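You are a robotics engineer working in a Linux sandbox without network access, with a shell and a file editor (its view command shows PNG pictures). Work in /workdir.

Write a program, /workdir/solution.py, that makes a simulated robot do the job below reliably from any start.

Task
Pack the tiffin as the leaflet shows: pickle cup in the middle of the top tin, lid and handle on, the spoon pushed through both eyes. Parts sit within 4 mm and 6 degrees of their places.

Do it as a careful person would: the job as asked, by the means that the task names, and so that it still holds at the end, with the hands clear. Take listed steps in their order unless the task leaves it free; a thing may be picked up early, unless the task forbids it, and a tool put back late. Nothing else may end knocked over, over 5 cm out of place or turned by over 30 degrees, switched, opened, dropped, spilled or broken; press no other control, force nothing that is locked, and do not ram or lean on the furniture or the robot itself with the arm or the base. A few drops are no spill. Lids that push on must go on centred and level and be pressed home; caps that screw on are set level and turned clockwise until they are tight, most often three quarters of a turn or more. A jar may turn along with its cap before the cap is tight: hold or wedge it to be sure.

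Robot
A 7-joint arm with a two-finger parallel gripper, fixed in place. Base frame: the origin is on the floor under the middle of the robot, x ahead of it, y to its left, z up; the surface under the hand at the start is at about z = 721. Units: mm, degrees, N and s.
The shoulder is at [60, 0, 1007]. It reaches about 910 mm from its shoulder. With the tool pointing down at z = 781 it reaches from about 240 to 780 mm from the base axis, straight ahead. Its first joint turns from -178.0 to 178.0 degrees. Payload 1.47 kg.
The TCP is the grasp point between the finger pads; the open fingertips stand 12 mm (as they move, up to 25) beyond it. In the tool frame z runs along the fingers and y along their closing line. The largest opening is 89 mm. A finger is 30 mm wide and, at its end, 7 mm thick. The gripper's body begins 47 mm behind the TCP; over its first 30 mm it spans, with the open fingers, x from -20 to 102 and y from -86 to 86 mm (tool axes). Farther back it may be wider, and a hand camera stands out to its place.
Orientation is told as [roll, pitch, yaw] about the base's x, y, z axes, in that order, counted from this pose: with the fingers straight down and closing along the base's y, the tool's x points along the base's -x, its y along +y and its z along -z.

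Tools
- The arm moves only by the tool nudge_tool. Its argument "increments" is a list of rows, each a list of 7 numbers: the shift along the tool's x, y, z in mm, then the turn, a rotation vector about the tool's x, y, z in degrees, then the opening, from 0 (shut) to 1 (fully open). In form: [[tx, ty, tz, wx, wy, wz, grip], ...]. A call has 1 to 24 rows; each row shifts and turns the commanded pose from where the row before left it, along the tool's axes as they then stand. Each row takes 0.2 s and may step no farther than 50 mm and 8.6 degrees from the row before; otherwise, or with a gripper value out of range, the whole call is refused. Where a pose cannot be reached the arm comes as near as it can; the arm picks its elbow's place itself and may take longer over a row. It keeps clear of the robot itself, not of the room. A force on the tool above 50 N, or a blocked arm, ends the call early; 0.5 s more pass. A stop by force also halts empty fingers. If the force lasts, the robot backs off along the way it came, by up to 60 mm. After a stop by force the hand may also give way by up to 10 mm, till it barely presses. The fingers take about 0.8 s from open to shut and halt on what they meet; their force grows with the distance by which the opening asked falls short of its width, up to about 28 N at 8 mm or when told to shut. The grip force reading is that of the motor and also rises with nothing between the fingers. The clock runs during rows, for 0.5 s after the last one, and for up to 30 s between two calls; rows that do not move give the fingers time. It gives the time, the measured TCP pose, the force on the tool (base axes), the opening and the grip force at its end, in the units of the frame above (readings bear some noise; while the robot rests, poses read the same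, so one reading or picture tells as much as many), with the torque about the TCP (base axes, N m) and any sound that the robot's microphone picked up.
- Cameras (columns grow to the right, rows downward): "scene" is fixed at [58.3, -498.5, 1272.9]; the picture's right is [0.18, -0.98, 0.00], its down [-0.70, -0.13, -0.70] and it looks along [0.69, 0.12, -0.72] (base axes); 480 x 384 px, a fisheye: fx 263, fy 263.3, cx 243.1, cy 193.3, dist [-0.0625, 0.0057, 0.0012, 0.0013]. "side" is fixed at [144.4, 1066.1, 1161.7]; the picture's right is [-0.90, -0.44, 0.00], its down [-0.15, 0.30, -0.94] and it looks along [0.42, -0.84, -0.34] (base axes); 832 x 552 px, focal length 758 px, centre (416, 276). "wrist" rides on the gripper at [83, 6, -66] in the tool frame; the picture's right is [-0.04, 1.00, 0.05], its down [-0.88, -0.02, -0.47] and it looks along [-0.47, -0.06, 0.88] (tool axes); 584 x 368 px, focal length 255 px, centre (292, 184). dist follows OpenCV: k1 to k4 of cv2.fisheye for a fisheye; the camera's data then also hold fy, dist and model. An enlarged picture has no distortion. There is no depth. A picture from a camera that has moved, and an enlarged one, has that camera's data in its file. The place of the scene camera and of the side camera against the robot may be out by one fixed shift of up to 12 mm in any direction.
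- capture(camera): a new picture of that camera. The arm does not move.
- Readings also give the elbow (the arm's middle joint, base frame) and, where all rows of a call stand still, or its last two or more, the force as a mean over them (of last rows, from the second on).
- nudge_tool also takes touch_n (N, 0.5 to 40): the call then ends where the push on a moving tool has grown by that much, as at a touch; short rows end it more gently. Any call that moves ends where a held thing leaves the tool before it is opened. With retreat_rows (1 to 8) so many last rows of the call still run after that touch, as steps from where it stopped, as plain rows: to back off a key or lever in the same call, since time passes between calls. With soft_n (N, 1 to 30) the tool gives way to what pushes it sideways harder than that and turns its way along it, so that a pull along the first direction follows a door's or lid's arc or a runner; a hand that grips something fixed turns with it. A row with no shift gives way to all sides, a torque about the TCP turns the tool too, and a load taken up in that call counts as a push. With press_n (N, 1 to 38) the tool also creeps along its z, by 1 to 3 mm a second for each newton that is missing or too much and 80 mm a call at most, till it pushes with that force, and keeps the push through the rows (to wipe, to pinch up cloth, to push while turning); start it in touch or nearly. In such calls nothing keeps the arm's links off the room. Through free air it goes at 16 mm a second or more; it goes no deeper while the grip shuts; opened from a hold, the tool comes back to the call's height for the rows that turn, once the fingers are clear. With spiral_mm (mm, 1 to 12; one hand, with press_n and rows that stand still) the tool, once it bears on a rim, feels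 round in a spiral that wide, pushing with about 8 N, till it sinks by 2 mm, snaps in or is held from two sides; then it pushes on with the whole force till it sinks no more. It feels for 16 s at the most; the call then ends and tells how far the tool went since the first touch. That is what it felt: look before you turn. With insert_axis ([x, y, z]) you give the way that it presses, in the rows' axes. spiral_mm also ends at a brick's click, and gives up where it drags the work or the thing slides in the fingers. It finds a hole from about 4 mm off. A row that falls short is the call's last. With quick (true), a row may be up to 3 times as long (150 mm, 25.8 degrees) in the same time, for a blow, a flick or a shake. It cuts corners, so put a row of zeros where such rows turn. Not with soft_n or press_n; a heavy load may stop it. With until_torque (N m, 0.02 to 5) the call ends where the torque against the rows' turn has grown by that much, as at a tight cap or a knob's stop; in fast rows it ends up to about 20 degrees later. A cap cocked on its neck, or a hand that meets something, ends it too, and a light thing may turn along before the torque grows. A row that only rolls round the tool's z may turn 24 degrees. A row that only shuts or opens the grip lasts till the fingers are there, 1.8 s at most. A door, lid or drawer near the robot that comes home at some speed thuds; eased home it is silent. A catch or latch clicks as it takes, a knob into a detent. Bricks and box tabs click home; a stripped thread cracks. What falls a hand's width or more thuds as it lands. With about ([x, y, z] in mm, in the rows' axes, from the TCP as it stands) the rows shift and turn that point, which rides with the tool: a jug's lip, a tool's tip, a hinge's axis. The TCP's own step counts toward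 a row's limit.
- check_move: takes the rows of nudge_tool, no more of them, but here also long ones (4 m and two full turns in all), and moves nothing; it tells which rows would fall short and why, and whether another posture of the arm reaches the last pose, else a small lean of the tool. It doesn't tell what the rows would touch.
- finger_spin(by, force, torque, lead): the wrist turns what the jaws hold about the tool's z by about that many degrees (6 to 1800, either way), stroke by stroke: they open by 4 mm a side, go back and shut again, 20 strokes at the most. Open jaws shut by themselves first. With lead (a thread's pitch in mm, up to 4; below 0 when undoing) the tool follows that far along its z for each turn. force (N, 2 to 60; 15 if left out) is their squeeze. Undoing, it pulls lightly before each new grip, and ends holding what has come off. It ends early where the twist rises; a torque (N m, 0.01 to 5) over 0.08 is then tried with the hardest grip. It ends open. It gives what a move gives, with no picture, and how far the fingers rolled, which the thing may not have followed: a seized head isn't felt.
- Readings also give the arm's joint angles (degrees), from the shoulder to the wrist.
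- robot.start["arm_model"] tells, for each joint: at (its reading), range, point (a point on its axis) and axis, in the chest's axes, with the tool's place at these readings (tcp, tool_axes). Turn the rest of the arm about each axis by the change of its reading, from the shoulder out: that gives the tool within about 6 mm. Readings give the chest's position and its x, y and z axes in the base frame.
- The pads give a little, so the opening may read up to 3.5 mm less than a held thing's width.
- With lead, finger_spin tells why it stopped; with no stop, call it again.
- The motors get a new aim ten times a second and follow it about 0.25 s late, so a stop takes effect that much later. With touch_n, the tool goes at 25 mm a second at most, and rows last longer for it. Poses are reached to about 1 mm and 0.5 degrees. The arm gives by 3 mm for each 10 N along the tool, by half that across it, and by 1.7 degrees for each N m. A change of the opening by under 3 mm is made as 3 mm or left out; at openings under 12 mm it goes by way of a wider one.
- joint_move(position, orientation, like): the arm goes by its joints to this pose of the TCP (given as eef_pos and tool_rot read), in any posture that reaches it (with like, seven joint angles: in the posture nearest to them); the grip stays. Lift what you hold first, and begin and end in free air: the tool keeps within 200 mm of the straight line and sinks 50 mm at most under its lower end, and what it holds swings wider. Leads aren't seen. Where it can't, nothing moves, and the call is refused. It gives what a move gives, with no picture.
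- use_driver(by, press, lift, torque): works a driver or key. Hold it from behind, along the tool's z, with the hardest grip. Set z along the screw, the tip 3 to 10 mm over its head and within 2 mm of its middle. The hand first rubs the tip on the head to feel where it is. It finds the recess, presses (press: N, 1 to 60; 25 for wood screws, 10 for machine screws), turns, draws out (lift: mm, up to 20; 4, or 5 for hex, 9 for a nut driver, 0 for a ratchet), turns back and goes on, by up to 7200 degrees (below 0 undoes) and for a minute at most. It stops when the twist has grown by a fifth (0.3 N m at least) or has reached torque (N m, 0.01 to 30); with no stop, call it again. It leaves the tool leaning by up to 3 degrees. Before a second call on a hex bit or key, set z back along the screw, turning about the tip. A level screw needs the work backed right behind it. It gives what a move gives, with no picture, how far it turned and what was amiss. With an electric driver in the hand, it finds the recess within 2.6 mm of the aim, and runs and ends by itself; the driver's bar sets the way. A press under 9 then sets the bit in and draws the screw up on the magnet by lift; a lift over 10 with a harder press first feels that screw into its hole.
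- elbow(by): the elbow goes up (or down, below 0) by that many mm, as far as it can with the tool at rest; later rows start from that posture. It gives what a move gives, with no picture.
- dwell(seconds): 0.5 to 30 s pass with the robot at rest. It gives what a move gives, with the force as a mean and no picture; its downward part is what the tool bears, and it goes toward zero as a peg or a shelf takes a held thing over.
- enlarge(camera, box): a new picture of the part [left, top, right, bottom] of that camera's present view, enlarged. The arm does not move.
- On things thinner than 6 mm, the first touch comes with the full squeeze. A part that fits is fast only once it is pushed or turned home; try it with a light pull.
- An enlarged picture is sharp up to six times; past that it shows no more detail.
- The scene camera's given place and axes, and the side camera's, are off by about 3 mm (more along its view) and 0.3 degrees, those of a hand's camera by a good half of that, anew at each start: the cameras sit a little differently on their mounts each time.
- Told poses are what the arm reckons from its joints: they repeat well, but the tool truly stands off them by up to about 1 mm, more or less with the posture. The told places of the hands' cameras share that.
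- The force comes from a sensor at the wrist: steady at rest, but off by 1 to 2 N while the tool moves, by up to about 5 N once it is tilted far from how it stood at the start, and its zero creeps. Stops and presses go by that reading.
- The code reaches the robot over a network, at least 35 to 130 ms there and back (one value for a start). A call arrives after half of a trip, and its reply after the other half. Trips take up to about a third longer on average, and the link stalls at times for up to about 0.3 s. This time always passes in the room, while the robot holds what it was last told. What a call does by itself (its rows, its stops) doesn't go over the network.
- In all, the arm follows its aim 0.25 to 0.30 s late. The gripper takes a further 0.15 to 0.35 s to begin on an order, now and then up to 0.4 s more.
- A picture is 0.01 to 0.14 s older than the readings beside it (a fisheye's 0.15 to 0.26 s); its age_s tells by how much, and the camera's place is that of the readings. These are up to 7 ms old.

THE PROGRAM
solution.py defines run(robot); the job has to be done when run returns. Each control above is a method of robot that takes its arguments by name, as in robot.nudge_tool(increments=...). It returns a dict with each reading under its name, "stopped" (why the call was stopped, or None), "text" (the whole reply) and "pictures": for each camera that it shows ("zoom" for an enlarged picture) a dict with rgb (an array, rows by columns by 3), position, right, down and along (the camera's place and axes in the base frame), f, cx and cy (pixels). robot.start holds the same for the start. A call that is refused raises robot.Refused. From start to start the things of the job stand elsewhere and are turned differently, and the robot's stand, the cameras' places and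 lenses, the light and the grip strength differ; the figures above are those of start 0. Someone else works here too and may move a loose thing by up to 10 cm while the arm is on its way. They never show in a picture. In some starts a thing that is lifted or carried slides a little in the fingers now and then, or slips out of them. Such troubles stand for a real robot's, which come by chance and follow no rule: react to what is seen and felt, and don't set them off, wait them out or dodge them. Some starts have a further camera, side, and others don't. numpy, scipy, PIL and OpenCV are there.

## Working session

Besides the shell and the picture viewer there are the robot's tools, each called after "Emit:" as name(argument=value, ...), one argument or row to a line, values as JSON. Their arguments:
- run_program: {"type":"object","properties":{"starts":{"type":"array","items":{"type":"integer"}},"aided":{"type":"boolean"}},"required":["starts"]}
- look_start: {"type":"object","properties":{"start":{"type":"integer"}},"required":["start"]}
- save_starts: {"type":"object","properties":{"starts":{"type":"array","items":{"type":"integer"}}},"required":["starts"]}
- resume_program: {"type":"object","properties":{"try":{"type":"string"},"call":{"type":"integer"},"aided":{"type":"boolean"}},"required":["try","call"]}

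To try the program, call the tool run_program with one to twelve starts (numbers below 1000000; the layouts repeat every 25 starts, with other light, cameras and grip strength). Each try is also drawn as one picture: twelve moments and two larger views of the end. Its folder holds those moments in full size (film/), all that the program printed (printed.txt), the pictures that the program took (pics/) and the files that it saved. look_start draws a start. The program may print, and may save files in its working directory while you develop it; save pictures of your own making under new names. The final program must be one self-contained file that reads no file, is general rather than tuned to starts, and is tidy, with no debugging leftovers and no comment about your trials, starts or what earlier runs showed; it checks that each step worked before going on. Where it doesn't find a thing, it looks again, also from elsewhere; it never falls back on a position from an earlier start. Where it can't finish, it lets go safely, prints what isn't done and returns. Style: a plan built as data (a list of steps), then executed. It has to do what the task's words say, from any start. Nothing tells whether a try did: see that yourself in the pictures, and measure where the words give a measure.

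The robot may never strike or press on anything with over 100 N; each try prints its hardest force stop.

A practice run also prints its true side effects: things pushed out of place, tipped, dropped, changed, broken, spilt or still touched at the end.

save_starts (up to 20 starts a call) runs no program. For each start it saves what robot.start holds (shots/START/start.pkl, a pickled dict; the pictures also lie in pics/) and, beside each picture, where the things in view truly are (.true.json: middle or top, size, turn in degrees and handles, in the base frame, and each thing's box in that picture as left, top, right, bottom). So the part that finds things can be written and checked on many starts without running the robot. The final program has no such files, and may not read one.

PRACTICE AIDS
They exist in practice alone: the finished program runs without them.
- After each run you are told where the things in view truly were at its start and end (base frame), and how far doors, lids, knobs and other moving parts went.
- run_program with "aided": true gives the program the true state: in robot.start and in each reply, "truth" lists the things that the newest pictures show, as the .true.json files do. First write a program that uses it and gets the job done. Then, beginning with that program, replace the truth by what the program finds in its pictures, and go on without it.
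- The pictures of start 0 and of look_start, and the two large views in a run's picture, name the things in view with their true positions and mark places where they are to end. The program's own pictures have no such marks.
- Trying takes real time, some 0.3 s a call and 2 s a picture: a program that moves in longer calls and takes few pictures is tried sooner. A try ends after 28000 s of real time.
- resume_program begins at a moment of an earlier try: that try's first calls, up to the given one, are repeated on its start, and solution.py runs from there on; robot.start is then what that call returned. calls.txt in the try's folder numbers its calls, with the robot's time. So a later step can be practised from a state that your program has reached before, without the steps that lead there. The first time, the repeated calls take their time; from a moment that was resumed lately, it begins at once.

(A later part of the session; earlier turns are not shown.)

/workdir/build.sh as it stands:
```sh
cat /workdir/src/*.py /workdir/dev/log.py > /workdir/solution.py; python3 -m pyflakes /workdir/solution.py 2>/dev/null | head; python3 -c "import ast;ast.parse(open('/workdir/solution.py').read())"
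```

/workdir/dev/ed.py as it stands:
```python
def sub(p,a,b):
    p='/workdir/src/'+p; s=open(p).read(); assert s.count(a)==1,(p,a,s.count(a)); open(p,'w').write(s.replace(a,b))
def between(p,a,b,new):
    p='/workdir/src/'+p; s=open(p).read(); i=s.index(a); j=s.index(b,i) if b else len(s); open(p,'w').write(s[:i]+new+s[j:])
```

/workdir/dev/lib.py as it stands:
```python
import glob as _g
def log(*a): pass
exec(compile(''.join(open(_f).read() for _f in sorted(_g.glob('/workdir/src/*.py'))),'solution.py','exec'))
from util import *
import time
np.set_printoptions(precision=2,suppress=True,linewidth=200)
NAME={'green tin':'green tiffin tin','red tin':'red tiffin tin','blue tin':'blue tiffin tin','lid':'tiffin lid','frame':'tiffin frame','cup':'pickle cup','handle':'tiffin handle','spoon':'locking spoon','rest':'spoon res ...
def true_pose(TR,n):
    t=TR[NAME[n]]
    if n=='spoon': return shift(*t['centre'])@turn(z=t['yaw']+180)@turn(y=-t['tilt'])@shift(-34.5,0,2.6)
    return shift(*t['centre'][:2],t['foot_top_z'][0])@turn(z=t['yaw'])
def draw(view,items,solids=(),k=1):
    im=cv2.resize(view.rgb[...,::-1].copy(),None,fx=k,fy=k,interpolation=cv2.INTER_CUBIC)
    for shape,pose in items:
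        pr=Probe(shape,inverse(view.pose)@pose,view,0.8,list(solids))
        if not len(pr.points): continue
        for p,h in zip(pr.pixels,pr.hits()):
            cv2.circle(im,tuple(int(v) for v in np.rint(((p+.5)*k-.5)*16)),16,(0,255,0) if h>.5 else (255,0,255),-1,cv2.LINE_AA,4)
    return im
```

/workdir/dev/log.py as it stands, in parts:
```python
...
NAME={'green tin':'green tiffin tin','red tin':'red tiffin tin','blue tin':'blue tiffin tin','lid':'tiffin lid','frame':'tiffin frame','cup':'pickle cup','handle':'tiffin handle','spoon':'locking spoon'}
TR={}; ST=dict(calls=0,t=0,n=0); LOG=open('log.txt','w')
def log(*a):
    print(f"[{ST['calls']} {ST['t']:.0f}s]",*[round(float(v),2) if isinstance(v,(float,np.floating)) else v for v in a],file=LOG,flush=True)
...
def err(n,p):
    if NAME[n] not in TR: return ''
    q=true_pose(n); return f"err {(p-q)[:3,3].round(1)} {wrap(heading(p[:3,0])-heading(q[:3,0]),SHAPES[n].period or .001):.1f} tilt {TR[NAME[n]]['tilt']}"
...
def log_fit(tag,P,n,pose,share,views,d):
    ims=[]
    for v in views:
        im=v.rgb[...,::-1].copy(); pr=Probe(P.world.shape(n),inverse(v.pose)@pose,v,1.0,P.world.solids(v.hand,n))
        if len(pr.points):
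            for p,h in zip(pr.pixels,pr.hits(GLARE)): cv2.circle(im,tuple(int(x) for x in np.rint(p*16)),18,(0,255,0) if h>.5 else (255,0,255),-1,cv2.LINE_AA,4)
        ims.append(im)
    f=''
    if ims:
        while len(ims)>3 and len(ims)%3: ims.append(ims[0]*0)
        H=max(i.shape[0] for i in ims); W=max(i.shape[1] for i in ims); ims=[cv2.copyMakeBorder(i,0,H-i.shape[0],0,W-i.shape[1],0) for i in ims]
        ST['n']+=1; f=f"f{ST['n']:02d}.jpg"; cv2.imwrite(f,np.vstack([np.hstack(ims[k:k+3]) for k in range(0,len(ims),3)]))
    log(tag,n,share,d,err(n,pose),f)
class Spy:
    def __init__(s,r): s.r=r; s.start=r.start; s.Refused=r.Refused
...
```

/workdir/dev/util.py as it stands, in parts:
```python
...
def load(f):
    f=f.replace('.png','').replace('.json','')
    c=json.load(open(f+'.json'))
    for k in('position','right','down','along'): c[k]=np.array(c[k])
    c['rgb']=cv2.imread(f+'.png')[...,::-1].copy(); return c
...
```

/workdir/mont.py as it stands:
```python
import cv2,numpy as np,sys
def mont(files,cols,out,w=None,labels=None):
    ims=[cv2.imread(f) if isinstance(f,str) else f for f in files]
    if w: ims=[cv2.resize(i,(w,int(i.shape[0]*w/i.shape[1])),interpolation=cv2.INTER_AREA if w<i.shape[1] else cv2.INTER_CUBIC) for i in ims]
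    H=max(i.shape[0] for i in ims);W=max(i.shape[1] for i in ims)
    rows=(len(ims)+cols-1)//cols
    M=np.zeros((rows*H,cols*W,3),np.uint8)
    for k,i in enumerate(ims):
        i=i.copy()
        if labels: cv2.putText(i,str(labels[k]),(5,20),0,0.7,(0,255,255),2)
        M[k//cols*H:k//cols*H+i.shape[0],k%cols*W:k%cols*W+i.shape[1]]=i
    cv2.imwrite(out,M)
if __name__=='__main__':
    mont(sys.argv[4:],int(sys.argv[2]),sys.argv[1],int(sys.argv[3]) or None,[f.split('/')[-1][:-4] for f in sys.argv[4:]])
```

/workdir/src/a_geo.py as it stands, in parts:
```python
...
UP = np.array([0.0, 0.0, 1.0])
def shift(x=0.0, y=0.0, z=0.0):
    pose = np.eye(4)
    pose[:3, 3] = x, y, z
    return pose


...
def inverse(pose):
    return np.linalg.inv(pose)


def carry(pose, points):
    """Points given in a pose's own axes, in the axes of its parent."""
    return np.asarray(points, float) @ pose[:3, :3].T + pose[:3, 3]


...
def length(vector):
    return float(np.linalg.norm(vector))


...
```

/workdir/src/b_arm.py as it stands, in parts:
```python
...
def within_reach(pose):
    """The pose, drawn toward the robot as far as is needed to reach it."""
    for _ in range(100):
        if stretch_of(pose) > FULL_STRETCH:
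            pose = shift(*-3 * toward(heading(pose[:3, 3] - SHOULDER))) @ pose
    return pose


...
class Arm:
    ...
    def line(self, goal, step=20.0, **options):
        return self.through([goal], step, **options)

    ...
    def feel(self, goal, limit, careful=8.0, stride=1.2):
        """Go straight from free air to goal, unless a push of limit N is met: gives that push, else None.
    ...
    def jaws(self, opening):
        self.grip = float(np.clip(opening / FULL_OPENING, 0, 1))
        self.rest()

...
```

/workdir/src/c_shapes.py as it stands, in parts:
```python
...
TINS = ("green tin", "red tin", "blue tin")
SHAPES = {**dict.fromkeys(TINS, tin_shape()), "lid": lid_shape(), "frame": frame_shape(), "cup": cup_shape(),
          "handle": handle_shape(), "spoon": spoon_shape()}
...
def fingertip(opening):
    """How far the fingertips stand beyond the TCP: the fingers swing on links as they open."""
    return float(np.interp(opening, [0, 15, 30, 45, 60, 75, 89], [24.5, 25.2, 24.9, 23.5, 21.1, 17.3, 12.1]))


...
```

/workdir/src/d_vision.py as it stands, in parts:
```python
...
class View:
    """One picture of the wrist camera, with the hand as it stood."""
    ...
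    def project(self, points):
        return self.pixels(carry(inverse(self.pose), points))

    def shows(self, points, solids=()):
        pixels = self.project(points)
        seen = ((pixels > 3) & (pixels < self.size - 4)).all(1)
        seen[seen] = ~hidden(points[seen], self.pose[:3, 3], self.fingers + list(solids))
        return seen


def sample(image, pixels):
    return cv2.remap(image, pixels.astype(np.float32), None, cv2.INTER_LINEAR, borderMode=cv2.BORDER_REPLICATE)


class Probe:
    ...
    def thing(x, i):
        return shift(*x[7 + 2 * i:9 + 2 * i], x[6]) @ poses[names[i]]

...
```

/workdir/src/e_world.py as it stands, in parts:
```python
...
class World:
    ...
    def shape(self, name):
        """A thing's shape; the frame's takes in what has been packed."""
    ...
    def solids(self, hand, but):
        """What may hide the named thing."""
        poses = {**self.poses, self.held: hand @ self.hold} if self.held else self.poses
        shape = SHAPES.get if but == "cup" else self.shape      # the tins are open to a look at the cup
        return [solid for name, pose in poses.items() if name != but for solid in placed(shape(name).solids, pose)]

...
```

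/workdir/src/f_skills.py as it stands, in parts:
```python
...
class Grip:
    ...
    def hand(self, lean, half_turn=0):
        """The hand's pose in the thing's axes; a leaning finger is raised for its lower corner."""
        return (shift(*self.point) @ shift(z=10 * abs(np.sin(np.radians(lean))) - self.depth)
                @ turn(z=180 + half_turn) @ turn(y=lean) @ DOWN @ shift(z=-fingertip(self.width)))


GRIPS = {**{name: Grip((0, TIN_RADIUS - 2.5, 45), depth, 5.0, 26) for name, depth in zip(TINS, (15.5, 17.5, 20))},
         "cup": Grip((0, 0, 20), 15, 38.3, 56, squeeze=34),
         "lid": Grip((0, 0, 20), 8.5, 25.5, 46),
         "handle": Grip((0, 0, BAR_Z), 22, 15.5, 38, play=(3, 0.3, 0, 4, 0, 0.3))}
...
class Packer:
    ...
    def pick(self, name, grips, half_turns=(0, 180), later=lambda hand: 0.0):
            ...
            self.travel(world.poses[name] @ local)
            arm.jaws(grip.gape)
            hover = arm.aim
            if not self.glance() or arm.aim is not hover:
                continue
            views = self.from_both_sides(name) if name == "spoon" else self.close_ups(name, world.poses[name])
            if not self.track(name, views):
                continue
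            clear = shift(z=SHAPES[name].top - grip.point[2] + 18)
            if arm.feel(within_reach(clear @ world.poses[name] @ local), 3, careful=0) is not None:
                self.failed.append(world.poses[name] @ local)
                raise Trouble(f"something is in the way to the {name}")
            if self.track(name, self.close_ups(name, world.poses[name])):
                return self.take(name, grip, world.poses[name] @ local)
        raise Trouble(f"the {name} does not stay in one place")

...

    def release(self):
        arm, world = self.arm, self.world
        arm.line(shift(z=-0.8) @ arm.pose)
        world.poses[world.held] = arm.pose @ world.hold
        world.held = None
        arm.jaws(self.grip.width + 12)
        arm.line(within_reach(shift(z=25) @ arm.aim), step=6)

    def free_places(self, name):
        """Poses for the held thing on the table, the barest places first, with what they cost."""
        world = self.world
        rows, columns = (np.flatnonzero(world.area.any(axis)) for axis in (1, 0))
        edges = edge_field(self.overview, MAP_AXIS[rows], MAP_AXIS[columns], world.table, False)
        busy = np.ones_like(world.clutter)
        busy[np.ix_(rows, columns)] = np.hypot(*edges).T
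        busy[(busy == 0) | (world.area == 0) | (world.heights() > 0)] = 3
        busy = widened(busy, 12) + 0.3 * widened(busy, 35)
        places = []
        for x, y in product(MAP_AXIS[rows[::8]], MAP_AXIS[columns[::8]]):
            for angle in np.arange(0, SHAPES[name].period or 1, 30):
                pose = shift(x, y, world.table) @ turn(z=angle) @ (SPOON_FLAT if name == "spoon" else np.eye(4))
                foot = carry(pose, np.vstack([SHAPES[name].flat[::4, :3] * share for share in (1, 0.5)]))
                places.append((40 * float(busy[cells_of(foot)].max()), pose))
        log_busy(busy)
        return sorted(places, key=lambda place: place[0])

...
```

```bash
cd /workdir && ./lg 024_start7 "measure" "handle" "take:|convey|press " | cut -c1-130 | head -90; ./lg 024_start7 handle | head -24
```

```text
[85 58s] STEP measure the frame
[97 104s] track frame 0.9 [-0.24 0.66 0.33 0. 0. -0.17] err [-1. -0.1 0.1] 0.1 tilt 0 f01.jpg
[97 104s] posts frame 0.95 [-0.03 -0.04 0.02 0. 0. -0.03] err [-1. -0.1 0.1] 0.1 tilt 0 
[97 104s] STEP green tin into the frame
[98 106s] pick green tin cost 18.09 (0, 47.5, 45) [ 51.56 734.17 774.1 131.56 11.22 -9.95] 618.4
[106 116s] track green tin 0.96 [ 0.31 -0.83 0. 0. 0. 0. ] err [-0.1 1. -0.9] 0.0 tilt 0 f02.jpg
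[110 127s] track green tin 0.58 [ 0.9 -1.58 0. 0. 0. 0. ] err [ 1.3 2.2 -0.9] 0.0 tilt 0 f03.jpg
[123 146s] hold2 green tin 0.72 [ 0.48 -1.75 0.79 -0. 0. -0. ] err [ 2.1 2.8 -0.8] 0.0 tilt 0 f04.jpg
[126 157s] hold2 green tin 0.71 [-3.71 4.08 1.54 -0. 0. 0. ] err [1.4 1.1 1.4] -0.0 tilt 0 f05.jpg
[128 160s] hold2 green tin 0.74 [ 0.13 -0.02 -0.03 -0. -0. -0. ] err [1.3 1. 1.5] -0.0 tilt 0 f06.jpg
[131 160s] track frame 0.96 [ 0.44 -0.12 0. 0. 0. -0.11] err [-1. 0.4 0.1] -0.0 tilt 0 f07.jpg
[151 193s] hold2 green tin 0.71 [-5.75 6.09 3.05 0. -0. -0. ] err [9.7 4.7 5.4] -0.0 tilt 2 f08.jpg
[151 193s] SLID green tin 0.89 [ 3.38 -2.26 -1.8 -0.4 -2.55 0. ] err [-1.4 -0.6 0.5] -0.0 tilt 2 f09.jpg
[152 193s] top frame 0.93 [-0.33 -0.22 0. ] err [-1.3 0.2 0.1] -0.0 tilt 0 f10.jpg
[167 215s] advance [-0.07 -0.54 4.49] [ 0.67 -0.12 0.15]
[180 229s] posts frame 0.93 [-0.08 -0.48 -0.33 0. 0. 0.25] err [-0.9 0.2 -0.2] 0.2 tilt 0 
[180 229s] confirm green tin 0.95 [-0.23 -0.48 -0.08 0.24] err [-0.3 0.2 -0.3] 0.0 tilt 0 f11.jpg
[180 229s] STEP red tin onto the green one
[181 230s] pick red tin cost 4.09 (0, 47.5, 45) [ 55.83 660.57 770.35 -4.17 -0. 0. ] 584.66
[188 236s] track red tin 0.93 [-0.28 -0.03 0. 0. 0. 0. ] err [-1. 0.5 -0.9] -0.0 tilt 0 f12.jpg
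[192 248s] track red tin 0.62 [ 0.91 -0.52 0. 0. 0. 0. ] err [-1.9 0. -0.9] -0.0 tilt 0 f13.jpg
[205 266s] hold2 red tin 0.94 [-1.26 0.74 1.4 -0. 0. 0. ] err [1.1 0.2 0.6] 0.0 tilt 0 f14.jpg
[208 277s] hold2 red tin 0.77 [ 1.92 -2.45 -2. 0. -0. 0. ] err [-1.7 -1. -0.9] 0.0 tilt 0 f15.jpg
[211 277s] track frame 0.85 [-0.53 0.32 0. 0. 0. 0.07] err [-1. -0.4 -0.2] 0.3 tilt 0 f16.jpg
[230 307s] hold2 red tin 0.66 [ 0.18 0.19 0.63 0. -0. -0. ] err [-1. -1.1 -0.8] -0.0 tilt 0 f17.jpg
[231 307s] top frame 0.93 [-0.11 -0.28 0. ] err [-1.1 -0.6 -0.2] 0.3 tilt 0 f18.jpg
[249 333s] advance [-0.71 -0.61 4.7 ] [ 0.14 -0.02 -0.64]
[262 346s] posts frame 0.92 [ 0.07 -0.03 0.16 0. 0. -0.1 ] err [-1. -0.3 -0.1] 0.2 tilt 0 
[262 346s] confirm red tin 0.94 [ 1.49 -1.31 -0.06 0.8 ] err [-1.2 0.5 -0.1] 0.0 tilt 0 f19.jpg
[262 346s] STEP blue tin onto the red one
[263 348s] pick blue tin cost 2.99 (0, 47.5, 45) [ 36.78 577.82 767.85 -3.22 -0. 0. ] 501.88
[270 354s] track blue tin 0.97 [-0.37 0.18 0. 0. 0. -0. ] err [-1. 0.4 -0.9] 0.0 tilt 0 f20.jpg
[274 365s] track blue tin 0.72 [-0.4 -0.29 0. 0. 0. -0. ] err [-1.2 -0. -0.9] 0.0 tilt 0 f21.jpg
[287 383s] hold2 blue tin 0.12 [ 3.1 -0.34 2.19 0. -0. -0. ] err [ 2.7 1.8 17. ] 0.0 tilt 1 f22.jpg
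[287 383s] SLID blue tin 0.91 [ -1.17 0.15 -15.6 0.49 0.54 0. ] err [-0.9 -0.6 -0.8] 0.0 tilt 1 f23.jpg
[290 392s] hold2 blue tin 0.88 [ 0.61 0.66 0.43 0. 0. -0. ] err [-1.3 0.4 0.2] 0.0 tilt 1 f24.jpg
[293 392s] track frame 0.93 [ 0.2 0.36 0. 0. 0. -0.54] err [-1.4 -0.2 -0.1] -0.4 tilt 0 f25.jpg
[311 419s] hold2 blue tin 0.87 [-0.26 -0.02 -0.39 -0. -0. 0. ] err [-0.3 -0.5 -0.6] -0.0 tilt 1 f26.jpg
[312 419s] top frame 0.88 [ 0.26 -0.74 0. ] err [-1.1 -0.9 -0.1] -0.4 tilt 0 f27.jpg
[329 444s] advance [-0.39 0.11 4.22] [-0.26 0.32 -0.38]
[342 456s] posts frame 0.92 [ 0.15 -0.38 -0.15 0. 0. 0.43] err [-1.1 0. -0.2] 0.1 tilt 0 
[342 456s] confirm blue tin 0.94 [ 0.85 -0.33 0.12 0.16] err [-1. -0. -0.1] 0.0 tilt 0 f28.jpg
[342 456s] STEP pickle cup into the middle of the blue tin
[343 458s] pick cup cost 4.61 (0, 0, 20) [ 39.89 698.49 747.33 -20.11 -0. 0. ] 622.62
[350 464s] track cup 0.89 [-0.19 -0.01 0. 0. 0. 0. ] err [-1.1 -0.2 -0.8] -0.0 tilt 0 f29.jpg
[354 476s] track cup 0.94 [-0.93 0.05 0. 0. 0. 0. ] err [-1.6 -1. -0.8] -0.0 tilt 0 f30.jpg
[367 494s] hold2 cup 0.87 [ 0.59 -0.04 0.59 -0. -0. -0. ] err [-1.4 -0.4 0.2] -0.0 tilt 0 f31.jpg
[370 503s] hold2 cup 0.89 [ 0.25 0.05 -0.73 -0. -0. 0. ] err [-0.9 -0.2 0.1] -0.0 tilt 0 f32.jpg
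[373 503s] track frame 0.86 [-0.09 -0.07 0. 0. 0. 0.18] err [-1. -0. -0.2] 0.3 tilt 0 f33.jpg
[392 531s] hold2 cup 1.0 [-0.21 0.14 0.12 0. 0. -0. ] err [-1. -0.8 -0. ] -0.0 tilt 0 f34.jpg
[393 531s] top frame 0.8 [-0.07 -0.44 0. ] err [-1.1 -0.4 -0.2] 0.3 tilt 0 f35.jpg
[410 556s] advance [-0.48 -0.43 5.04] [ 0.47 0.36 -0.11]
[423 568s] posts frame 0.9 [ 0.12 0.19 0. 0. 0. -0.11] err [-1.2 0. -0.2] 0.1 tilt 0 
[423 568s] confirm cup 0.89 [ 0.51 -0.44 -0.64 0.39] err [-0.9 -0.3 -0.8] 0.0 tilt 0 f36.jpg
[423 568s] STEP lid on, pressed home
[424 570s] pick lid cost 8.32 (0, 0, 20) [ 40.36 340.88 755.31 -109.64 -0. -0. ] 264.92
[431 575s] track lid 0.76 [ 0.04 0.5 0. 0. 0. -0. ] err [-0.5 -0.7 0.3] -0.0 tilt 0 f37.jpg
[435 587s] track lid 0.82 [-0.38 0.19 0. 0. 0. -0. ] err [-0.3 -1. 0.3] -0.0 tilt 0 f38.jpg
[448 605s] hold2 lid 0.78 [ 0.31 0.36 0.18 -0. -0. 0. ] err [-1.2 -0.6 0.5] -0.0 tilt 0 f39.jpg
[451 613s] hold2 lid 0.79 [-0.13 -0.17 -0.12 -0. 0. 0. ] err [-1.3 -0.3 -0.4] 0.0 tilt 0 f40.jpg
[454 613s] track frame 0.86 [ 0.02 -0.45 0. 0. 0. 0.29] err [-0.8 0.2 -0.2] 0.4 tilt 0 f41.jpg
[473 640s] hold2 lid 0.82 [-0.2 0.12 0.28 -0. 0. 0. ] err [-0.7 -0.5 -0.3] 0.0 tilt 0 f42.jpg
[474 640s] top frame 0.9 [-0.17 -0.07 0. ] err [-0.9 0.1 -0.2] 0.4 tilt 0 f43.jpg
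[488 660s] advance [-0.63 -0.15 3.57] [0.17 0.26 3.57]
[516 695s] posts frame 0.87 [-0.08 0.21 -0.16 0. 0. -0.3 ] err [-1. 0.1 -0.4] 0.1 tilt 0 
[516 695s] confirm lid 0.83 [ 1.3 -1.73 0.36 0.72] err [-0.7 -0.2 0.5] -0.0 tilt 0 f44.jpg
[516 695s] STEP handle over both posts
[516 695s] STEP handle over both posts
[517 696s] pick handle cost 1.67 (0, 0, 50.0) [ 49.46 547.95 771.6 -65.58 -0. 0. ] 472.1
[524 700s] track handle 0.98 [ 0.24 -0.14 0. 0. 0. 0.04] err [-0.9 0.2 -0.6] 0.1 tilt 0 f45.jpg
[528 711s] track handle 0.96 [ 0.37 -0.38 0. 0. 0. -0.05] err [-1.1 -0.3 -0.6] 0.0 tilt 0 f46.jpg
[538 726s] take: short by 0.8
[539 728s] take: opening 15.6 27.6
[541 730s] hold2 handle 0.92 [ 0.24 -0.51 0. -0.56 -0. 0.17] err [-1.2 -0.4 -0.8] 0.2 tilt 0 f47.jpg
[541 730s] convey [ 0. 85.16 203.59] [ 0. 0. 127. 131. 131. 131.]
[544 739s] hold2 handle 0.45 [ 0.27 0.15 0. 0.18 -0. -0.01] err [-0.7 -0.2 -0.3] -0.0 tilt 1 f48.jpg
[547 739s] track frame 0.85 [-0.2 -0.23 0. 0. 0. 0.37] err [-0.7 -0.1 -0.4] 0.5 tilt 0 f49.jpg
[572 776s] advance [0.15 0. 3.43] [ 0.02 0.05 -0.23]
[584 786s] posts frame 0.2 [1.39 5.52 0.09 0. 0. 3.45] err [-8.3 2.5 -0.3] 1.0 tilt 0 
[584 786s] confirm handle 0.23 [ 2.02 -2.23 9.91 8.14] err [-1.2 4.6 9.5] -4.7 tilt 1 f50.jpg
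[584 786s] TROUBLE the handle is not to be seen in the frame
[584 786s] STEP handle over both posts
[585 788s] pick handle cost 1.88 (0, 0, 50.0) [ 29.74 441.49 928.6 -78.75 0.21 0.03] 402.66
[592 791s] track handle 0.49 [ 3.61 1.12 0. -0. -0. 3.35] err [-0.6 0.1 -0.6] -0.2 tilt 0 f51.jpg
[602 798s] SOUGHT handle [445.23 216.35 718.16] err [ -0.8 0.4 -157.8] 2.8 tilt 0
[602 798s] pick handle cost 107.96 (0, 0, 50.0) [ 29.77 442.12 772.5 -84.99 -7.97 0.7 ] 370.65
[618 811s] SOUGHT frame [445.47 216.15 718.33] err [-0.5 0.2 -0.7] 2.2 tilt 0
[618 811s] pick handle cost 94.21 (0, 0, 50.0) [ 29.55 441.97 771.99 -85.21 -3.99 0.33] 367.94
[625 818s] track handle 0.3 [-0.98 1.02 0. 0. 0. -2.94] err [ -1.3 -1. -157.8] -0.2 tilt 0 f52.jpg
[645 835s] TROUBLE the handle is not to be seen
[645 835s] STEP handle over both posts
```

```bash
cd /workdir/runs/024_start7 && python3 ../../mont.py /tmp/m.jpg 3 584 f03.jpg f08.jpg f09.jpg f13.jpg f15.jpg f17.jpg
```

```text
(no output)
```

View /tmp/m.jpg

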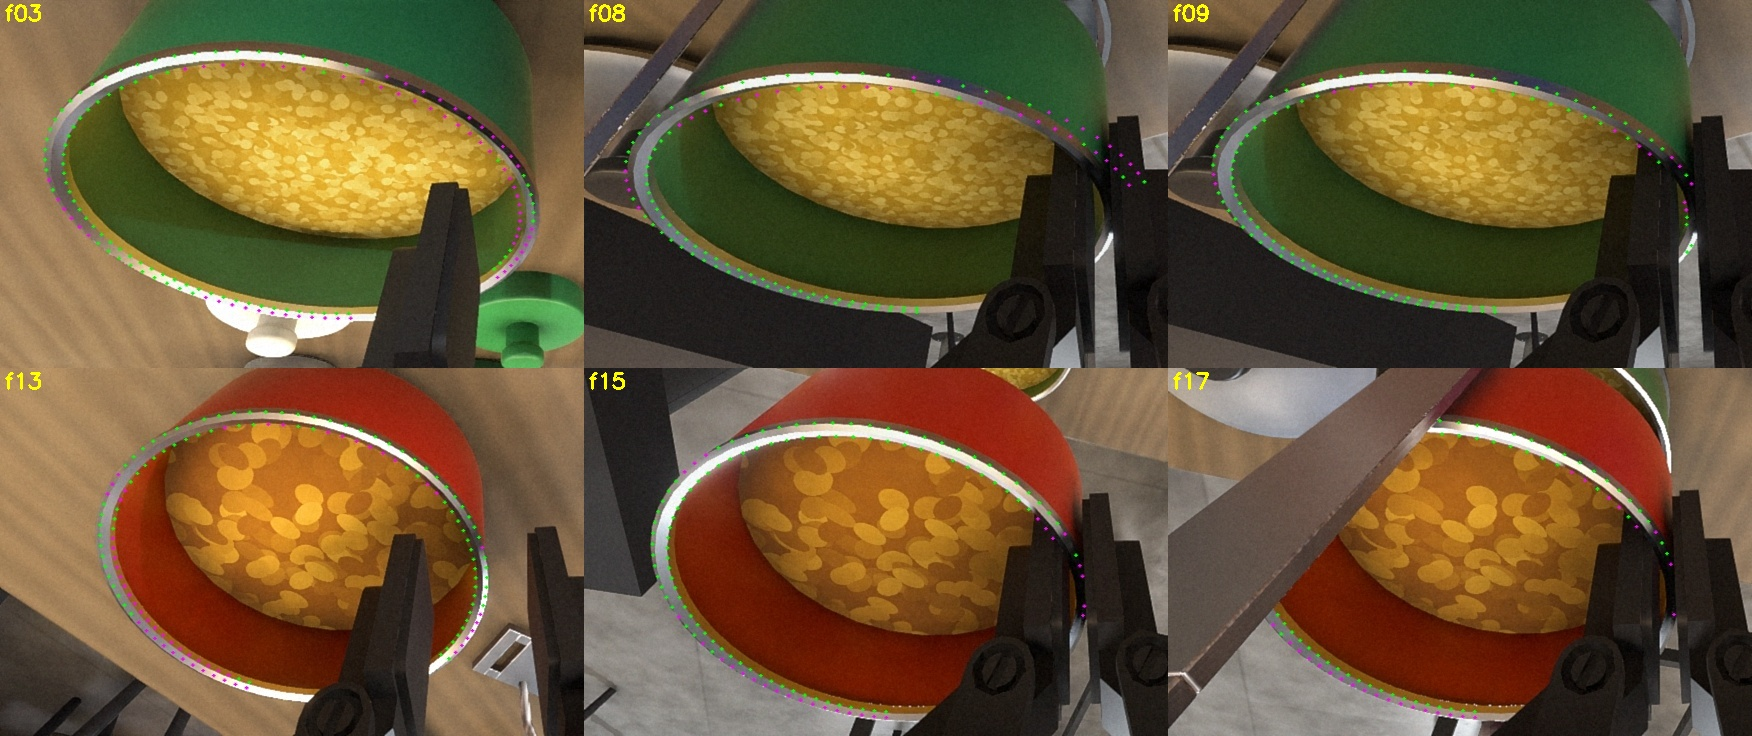

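```bash
cd /workdir/dev && python3 - <<'E'
from ed import *
between('f_skills.py','    def release(self','    def free_places','''    def release(self):
        arm, world, name = self.arm, self.world, self.world.held
        arm.line(shift(z=-0.8) @ arm.pose)
        world.poses[name], world.held = arm.pose @ world.hold, None
        arm.jaws(self.grip.width + 12)
        arm.line(within_reach(self.grip.clear(name) @ arm.aim), step=6)

''')
sub('f_skills.py','''shift(z=-fingertip(self.width)))
''','''shift(z=-fingertip(self.width)))

    def clear(self, name):
        """The rise that takes the fingertips from the grip to just over the thing."""
        return shift(z=SHAPES[name].top - self.point[2] + self.depth + 9)
''')
sub('f_skills.py','''            clear = shift(z=SHAPES[name].top - grip.point[2] + 18)
            if arm.feel(within_reach(clear @''','''            if arm.feel(within_reach(grip.clear(name) @''')
p='log.py'; s=open(p).read()
s=s.replace("""    log(tag,n,share,d,err(n,pose),f)""","""    log(tag,n,share,d,err(n,pose),f)
    if views: pickle.dump(dict(tag=tag.strip(),name=n,pose=pose,share=share,f=f,truth=TR.get(NAME[n]),grip=P.grip and P.grip.point,solids=P.world.solids(views[-1].hand,n),views=[{**{k:x for k,x in vars(v).items() if k not in('rgb','tones')},'jpg':cv2.imencode('.jpg',v.rgb,[1,97,7,0x111111])[1]} for v in views]),FITS); FITS.flush()""")
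s=s.replace("LOG=open('log.txt','w')","LOG=open('log.txt','w'); FITS=open('fits.pkl','wb')")
open(p,'w').write(s)
open('lib.py','a').write('''
def fits(pattern):
    for fn in sorted(glob.glob('/workdir/runs/'+pattern+'*/fits.pkl')):
        F=open(fn,'rb')
        while True:
            try: d=pickle.load(F)
            except Exception: break
            d['run']=fn.split('/')[-2]; yield d
def mkviews(d):
    out=[]
    for w in d['views']:
        v=View.__new__(View); vars(v).update(w); v.rgb=cv2.imdecode(w['jpg'],1); v.tones=np.log(cv2.GaussianBlur(v.rgb.astype(np.float32),(0,0),0.9)+40); out.append(v)
    return out
''')
E
cd .. && sh build.sh
```

```text
(no output)
```

Emit:
run_program(
  starts=[7,10,11,12,13,14],
  aided=true,
)

```text
start 7: the program ran to its end; ended at 832 s after 641 calls; force stops 0; side effects: none; picture: runs/025_start7/film.png
truly, at the start (base frame, mm): tiffin frame middle [444.0, 219.0, 807.0], turned -72.0 degrees; green tiffin tin middle [563.0, 589.0, 743.0], turned 163.0 degrees; red tiffin tin middle [391.0, 570.0, 743.0], turned 11.0 degrees; blue tiffin tin middle [554.0, 309.0, 743.0], turned -13.0 degrees; pickle cup middle [597.0, 448.0, 732.0], turned -174.0 degrees; tiffin lid middle [320.0, 221.0, 732.0], turned -84.0 degrees; tiffin handle middle [417.0, 416.0, 748.0], turned -65.0 degrees; locking spoon middle [319.0, 396.0, 725.0], turned -102.0 degrees; spoon rest middle [321.0, 382.0, 728.0], turned -52.0 degrees
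truly, at the end (base frame, mm): tiffin frame middle [444.0, 219.0, 807.0], turned -72.0 degrees; green tiffin tin middle [444.0, 220.0, 747.0], turned -50.0 degrees; red tiffin tin middle [445.0, 220.0, 789.0], turned 51.0 degrees; blue tiffin tin middle [445.0, 220.0, 831.0], turned 45.0 degrees; pickle cup middle [446.0, 219.0, 832.0], turned -152.0 degrees; tiffin lid middle [446.0, 220.0, 862.0], turned -146.0 degrees; tiffin handle middle [386.0, 404.0, 731.0], turned -68.0 degrees; locking spoon middle [319.0, 396.0, 725.0], turned -102.0 degrees; leaflet middle [779.0, 430.0, 852.0], turned -94.0 degrees; spoon rest middle [321.0, 382.0, 728.0], turned -52.0 degrees
handle over both posts, attempt 1: stopped in row 5: the held thing left the tool; the commanded pose is now the measured one
handle over both posts, attempt 2: the handle is not to be seen
handle over both posts, attempt 3: the handle is not to be seen
handle over both posts, attempt 4: the handle is not to be seen
handle over both posts, attempt 5: the handle is not to be seen
Not done: handle over both posts; spoon off its rest; spoon through both eyes; spoon pushed home

start 10: the program ran to its end; ended at 1231 s after 966 calls; force stops 0; side effects: none; picture: runs/025_start10/film.png
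truly, at the start (base frame, mm): tiffin frame middle [671.0, -2.0, 812.0], turned -145.0 degrees; green tiffin tin middle [767.0, 169.0, 748.0], turned -164.0 degrees; red tiffin tin middle [659.0, 269.0, 748.0], turned -59.0 degrees; blue tiffin tin middle [548.0, -157.0, 748.0], turned 158.0 degrees; pickle cup middle [583.0, 119.0, 737.0], turned 62.0 degrees; tiffin lid middle [480.0, -35.0, 737.0], turned -9.0 degrees; tiffin handle middle [389.0, 141.0, 753.0], turned 46.0 degrees; locking spoon middle [495.0, 154.0, 742.0], turned -139.0 degrees; spoon rest middle [485.0, 163.0, 733.0], turned 73.0 degrees
truly, at the end (base frame, mm): tiffin frame middle [671.0, -2.0, 812.0], turned -145.0 degrees; green tiffin tin middle [672.0, -2.0, 752.0], turned -97.0 degrees; red tiffin tin middle [672.0, -1.0, 794.0], turned -39.0 degrees; blue tiffin tin middle [672.0, -2.0, 836.0], turned -167.0 degrees; pickle cup middle [673.0, -3.0, 837.0], turned 69.0 degrees; tiffin lid middle [672.0, -2.0, 867.0], turned 28.0 degrees; tiffin handle middle [671.0, -1.0, 910.0], turned 36.0 degrees; locking spoon middle [655.0, -14.0, 885.0], turned -144.0 degrees; leaflet middle [824.0, -140.0, 857.0], turned -133.0 degrees; spoon rest middle [485.0, 163.0, 733.0], turned 73.0 degrees
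spoon off its rest, attempt 1: the fingers do not get down beside the spoon
spoon off its rest, attempt 2: the fingers do not get down beside the spoon
spoon off its rest, attempt 3: the fingers do not get down beside the spoon
spoon off its rest, attempt 4: the spoon is not to be seen in the hand
The tiffin is packed.

start 11: the program ran to its end; ended at 1199 s after 927 calls; force stops 0; side effects: none; picture: runs/025_start11/film.png
truly, at the start (base frame, mm): tiffin frame middle [595.0, 9.0, 819.0], turned -23.0 degrees; green tiffin tin middle [485.0, -113.0, 755.0], turned -23.0 degrees; red tiffin tin middle [683.0, 97.0, 755.0], turned -142.0 degrees; blue tiffin tin middle [617.0, 266.0, 755.0], turned 136.0 degrees; pickle cup middle [844.0, 140.0, 744.0], turned -134.0 degrees; tiffin lid middle [359.0, -10.0, 745.0], turned 67.0 degrees; tiffin handle middle [539.0, 108.0, 760.0], turned -138.0 degrees; locking spoon middle [472.0, 200.0, 746.0], turned -123.0 degrees; spoon rest middle [473.0, 178.0, 740.0], turned -100.0 degrees
truly, at the end (base frame, mm): tiffin frame middle [595.0, 9.0, 819.0], turned -23.0 degrees; green tiffin tin middle [596.0, 9.0, 759.0], turned -25.0 degrees; red tiffin tin middle [596.0, 10.0, 801.0], turned -175.0 degrees; blue tiffin tin middle [595.0, 10.0, 843.0], turned 113.0 degrees; pickle cup middle [594.0, 9.0, 844.0], turned 113.0 degrees; tiffin lid middle [595.0, 10.0, 875.0], turned 35.0 degrees; tiffin handle middle [595.0, 9.0, 917.0], turned -23.0 degrees; locking spoon middle [576.0, 17.0, 892.0], turned 157.0 degrees; spoon rest middle [473.0, 178.0, 740.0], turned -100.0 degrees; leaflet middle [778.0, -121.0, 864.0], turned -131.0 degrees
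The tiffin is packed.

start 12: the program ran to its end; ended at 211 s after 175 calls; force stops 0; side effects: none; picture: runs/025_start12/film.png
truly, at the start (base frame, mm): tiffin frame middle [448.0, 530.0, 804.0], turned -103.0 degrees; green tiffin tin middle [495.0, 729.0, 740.0], turned 6.0 degrees; red tiffin tin middle [300.0, 685.0, 740.0], turned -98.0 degrees; blue tiffin tin middle [498.0, 370.0, 740.0], turned 75.0 degrees; pickle cup middle [354.0, 491.0, 729.0], turned 170.0 degrees; tiffin lid middle [347.0, 339.0, 729.0], turned -32.0 degrees; tiffin handle middle [384.0, 614.0, 745.0], turned 12.0 degrees; locking spoon middle [200.0, 506.0, 730.0], turned -85.0 degrees; spoon rest middle [214.0, 496.0, 725.0], turned -50.0 degrees
truly, at the end (base frame, mm): tiffin frame middle [448.0, 530.0, 804.0], turned -103.0 degrees; green tiffin tin middle [539.0, 750.0, 740.0], turned -12.0 degrees; red tiffin tin middle [300.0, 685.0, 740.0], turned -98.0 degrees; blue tiffin tin middle [498.0, 370.0, 740.0], turned 75.0 degrees; pickle cup middle [354.0, 491.0, 729.0], turned 170.0 degrees; tiffin lid middle [347.0, 339.0, 729.0], turned -32.0 degrees; tiffin handle middle [384.0, 614.0, 745.0], turned 12.0 degrees; locking spoon middle [200.0, 506.0, 730.0], turned -85.0 degrees; stirring spoon middle [247.0, 867.0, 782.0], turned -43.0 degrees; spoon rest middle [214.0, 496.0, 725.0], turned -50.0 degrees; stirring spoon middle [215.0, 897.0, 782.0], turned -43.0 degrees; green pot lid middle [383.0, 850.0, 729.0], turned -17.0 degrees; carrier handle middle [175.0, 934.0, 793.0], turned 47.0 degrees; spoon block middle [208.0, 902.0, 734.0], turned -43.0 degrees; white pot lid middle [475.0, 859.0, 729.0], turned 4.0 degrees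; leaflet middle [696.0, 583.0, 849.0], turned -94.0 degrees
green tin into the frame, attempt 1: it is out of the arm's reach
green tin into the frame, attempt 2: it is out of the arm's reach
green tin into the frame, attempt 3: it is out of the arm's reach
green tin into the frame, attempt 4: it is out of the arm's reach
green tin into the frame, attempt 5: it is out of the arm's reach
Not done: green tin into the frame; red tin onto the green one; blue tin onto the red one; pickle cup into the middle of the blue tin; lid on, pressed home; handle over both posts; spoon off its rest; spoon through both eyes; spoon pushed home

start 13: the program ran to its end; ended at 1104 s after 855 calls; force stops 0; side effects: none; picture: runs/025_start13/film.png
truly, at the start (base frame, mm): tiffin frame middle [614.0, 394.0, 809.0], turned -90.0 degrees; green tiffin tin middle [599.0, 599.0, 745.0], turned 120.0 degrees; red tiffin tin middle [601.0, 237.0, 745.0], turned 28.0 degrees; blue tiffin tin middle [457.0, 609.0, 745.0], turned -106.0 degrees; pickle cup middle [328.0, 456.0, 734.0], turned -97.0 degrees; tiffin lid middle [361.0, 217.0, 734.0], turned 15.0 degrees; tiffin handle middle [479.0, 437.0, 750.0], turned 90.0 degrees; locking spoon middle [396.0, 420.0, 735.0], turned -86.0 degrees; spoon rest middle [382.0, 404.0, 730.0], turned -131.0 degrees; stirring spoon middle [341.0, 735.0, 787.0], turned -115.0 degrees
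truly, at the end (base frame, mm): tiffin frame middle [614.0, 394.0, 809.0], turned -90.0 degrees; green tiffin tin middle [615.0, 394.0, 749.0], turned 75.0 degrees; red tiffin tin middle [616.0, 395.0, 791.0], turned 8.0 degrees; blue tiffin tin middle [616.0, 393.0, 833.0], turned -156.0 degrees; pickle cup middle [616.0, 393.0, 834.0], turned -67.0 degrees; tiffin lid middle [616.0, 393.0, 864.0], turned 45.0 degrees; tiffin handle middle [614.0, 394.0, 907.0], turned 90.0 degrees; locking spoon middle [614.0, 374.0, 882.0], turned -91.0 degrees; leaflet middle [828.0, 449.0, 854.0], turned -100.0 degrees; spoon rest middle [382.0, 404.0, 730.0], turned -131.0 degrees
The tiffin is packed.

start 14: the program ran to its end; ended at 1270 s after 965 calls; force stops 0; side effects: none; picture: runs/025_start14/film.png
truly, at the start (base frame, mm): tiffin frame middle [538.0, 312.0, 823.0], turned -98.0 degrees; green tiffin tin middle [554.0, 153.0, 759.0], turned 98.0 degrees; red tiffin tin middle [395.0, 463.0, 759.0], turned -168.0 degrees; blue tiffin tin middle [584.0, 505.0, 759.0], turned 98.0 degrees; pickle cup middle [466.0, 384.0, 748.0], turned 40.0 degrees; tiffin lid middle [373.0, 139.0, 748.0], turned -21.0 degrees; tiffin handle middle [384.0, 269.0, 764.0], turned -72.0 degrees; locking spoon middle [289.0, 368.0, 740.0], turned -98.0 degrees; spoon rest middle [290.0, 361.0, 744.0], turned -66.0 degrees; leaflet middle [781.0, 382.0, 867.0], turned -85.0 degrees
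truly, at the end (base frame, mm): tiffin frame middle [538.0, 312.0, 823.0], turned -98.0 degrees; green tiffin tin middle [539.0, 313.0, 763.0], turned 171.0 degrees; red tiffin tin middle [539.0, 312.0, 805.0], turned -156.0 degrees; blue tiffin tin middle [539.0, 313.0, 847.0], turned 69.0 degrees; pickle cup middle [539.0, 312.0, 848.0], turned -18.0 degrees; tiffin lid middle [539.0, 313.0, 878.0], turned 12.0 degrees; tiffin handle middle [538.0, 312.0, 921.0], turned -98.0 degrees; locking spoon middle [535.0, 292.0, 895.0], turned -98.0 degrees; leaflet middle [781.0, 382.0, 867.0], turned -85.0 degrees; spoon rest middle [290.0, 359.0, 744.0], turned -65.0 degrees
spoon off its rest, attempt 1: the fingers do not get down beside the spoon
spoon off its rest, attempt 2: the fingers do not get down beside the spoon
spoon off its rest, attempt 3: the fingers do not get down beside the spoon
spoon off its rest, attempt 4: the spoon is not to be seen in the hand
The tiffin is packed.
```

```bash
cd /workdir/dev && cat > t11.py <<'E'
from lib import *
D=[d for d in fits('025') if d['name'] in TINS and d['tag'] in('track','hold2') and d['share']>.88]
rs=np.arange(45,52,.1); zs=np.arange(42,50,.1); A=np.radians(np.arange(0,360,3))
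acc=np.zeros((4,len(zs),len(rs))); cnt=np.zeros(4); n=0
for d in D:
    v=mkviews(d)[0]; p=d['pose']; eye=(inverse(p)@v.pose)[:3,3]
    if length(eye-47*UP)>170: continue
    n+=1; t=np.log(v.rgb.astype(np.float32)+40); G=np.sqrt((cv2.Sobel(t,-1,1,0)**2+cv2.Sobel(t,-1,0,1)**2).sum(2)); G=G/(G+1.0)
    ok=v.shows(carry(p,np.c_[48.5*np.cos(A),48.5*np.sin(A),47+0*A]),d['solids'])
    for a in A[ok]:
        u=np.array([np.cos(a),np.sin(a),0]); e=eye-48.5*u-47*UP; ang=np.degrees(np.arctan2(e@u,e[2]))
        k=np.digitize(ang,[-45,-15,15]); P=rs[None,:,None]*u+zs[:,None,None]*UP
        acc[k]+=sample(G,v.project(carry(p,P))); cnt[k]+=1
print(n,cnt); acc/=cnt[:,None,None]; ims=[]
for m in list(acc)+[acc.mean(0)]:
    im=cv2.applyColorMap(cv2.resize(((m-m.min())/np.ptp(m)*255).astype(np.uint8)[::-1],None,fx=4,fy=4),cv2.COLORMAP_TURBO)
    for r in range(45,52):
        for z in range(42,50): cv2.circle(im,((r-45)*40+2,im.shape[0]-(z-42)*40-2),1+2*(r==50 and z==48),(255,255,255),-1)
    ims.append(im)
cv2.imwrite('/tmp/m.png',np.hstack(ims))
E
python3 t11.py
```

```text
25 [712. 345. 404. 702.]
```

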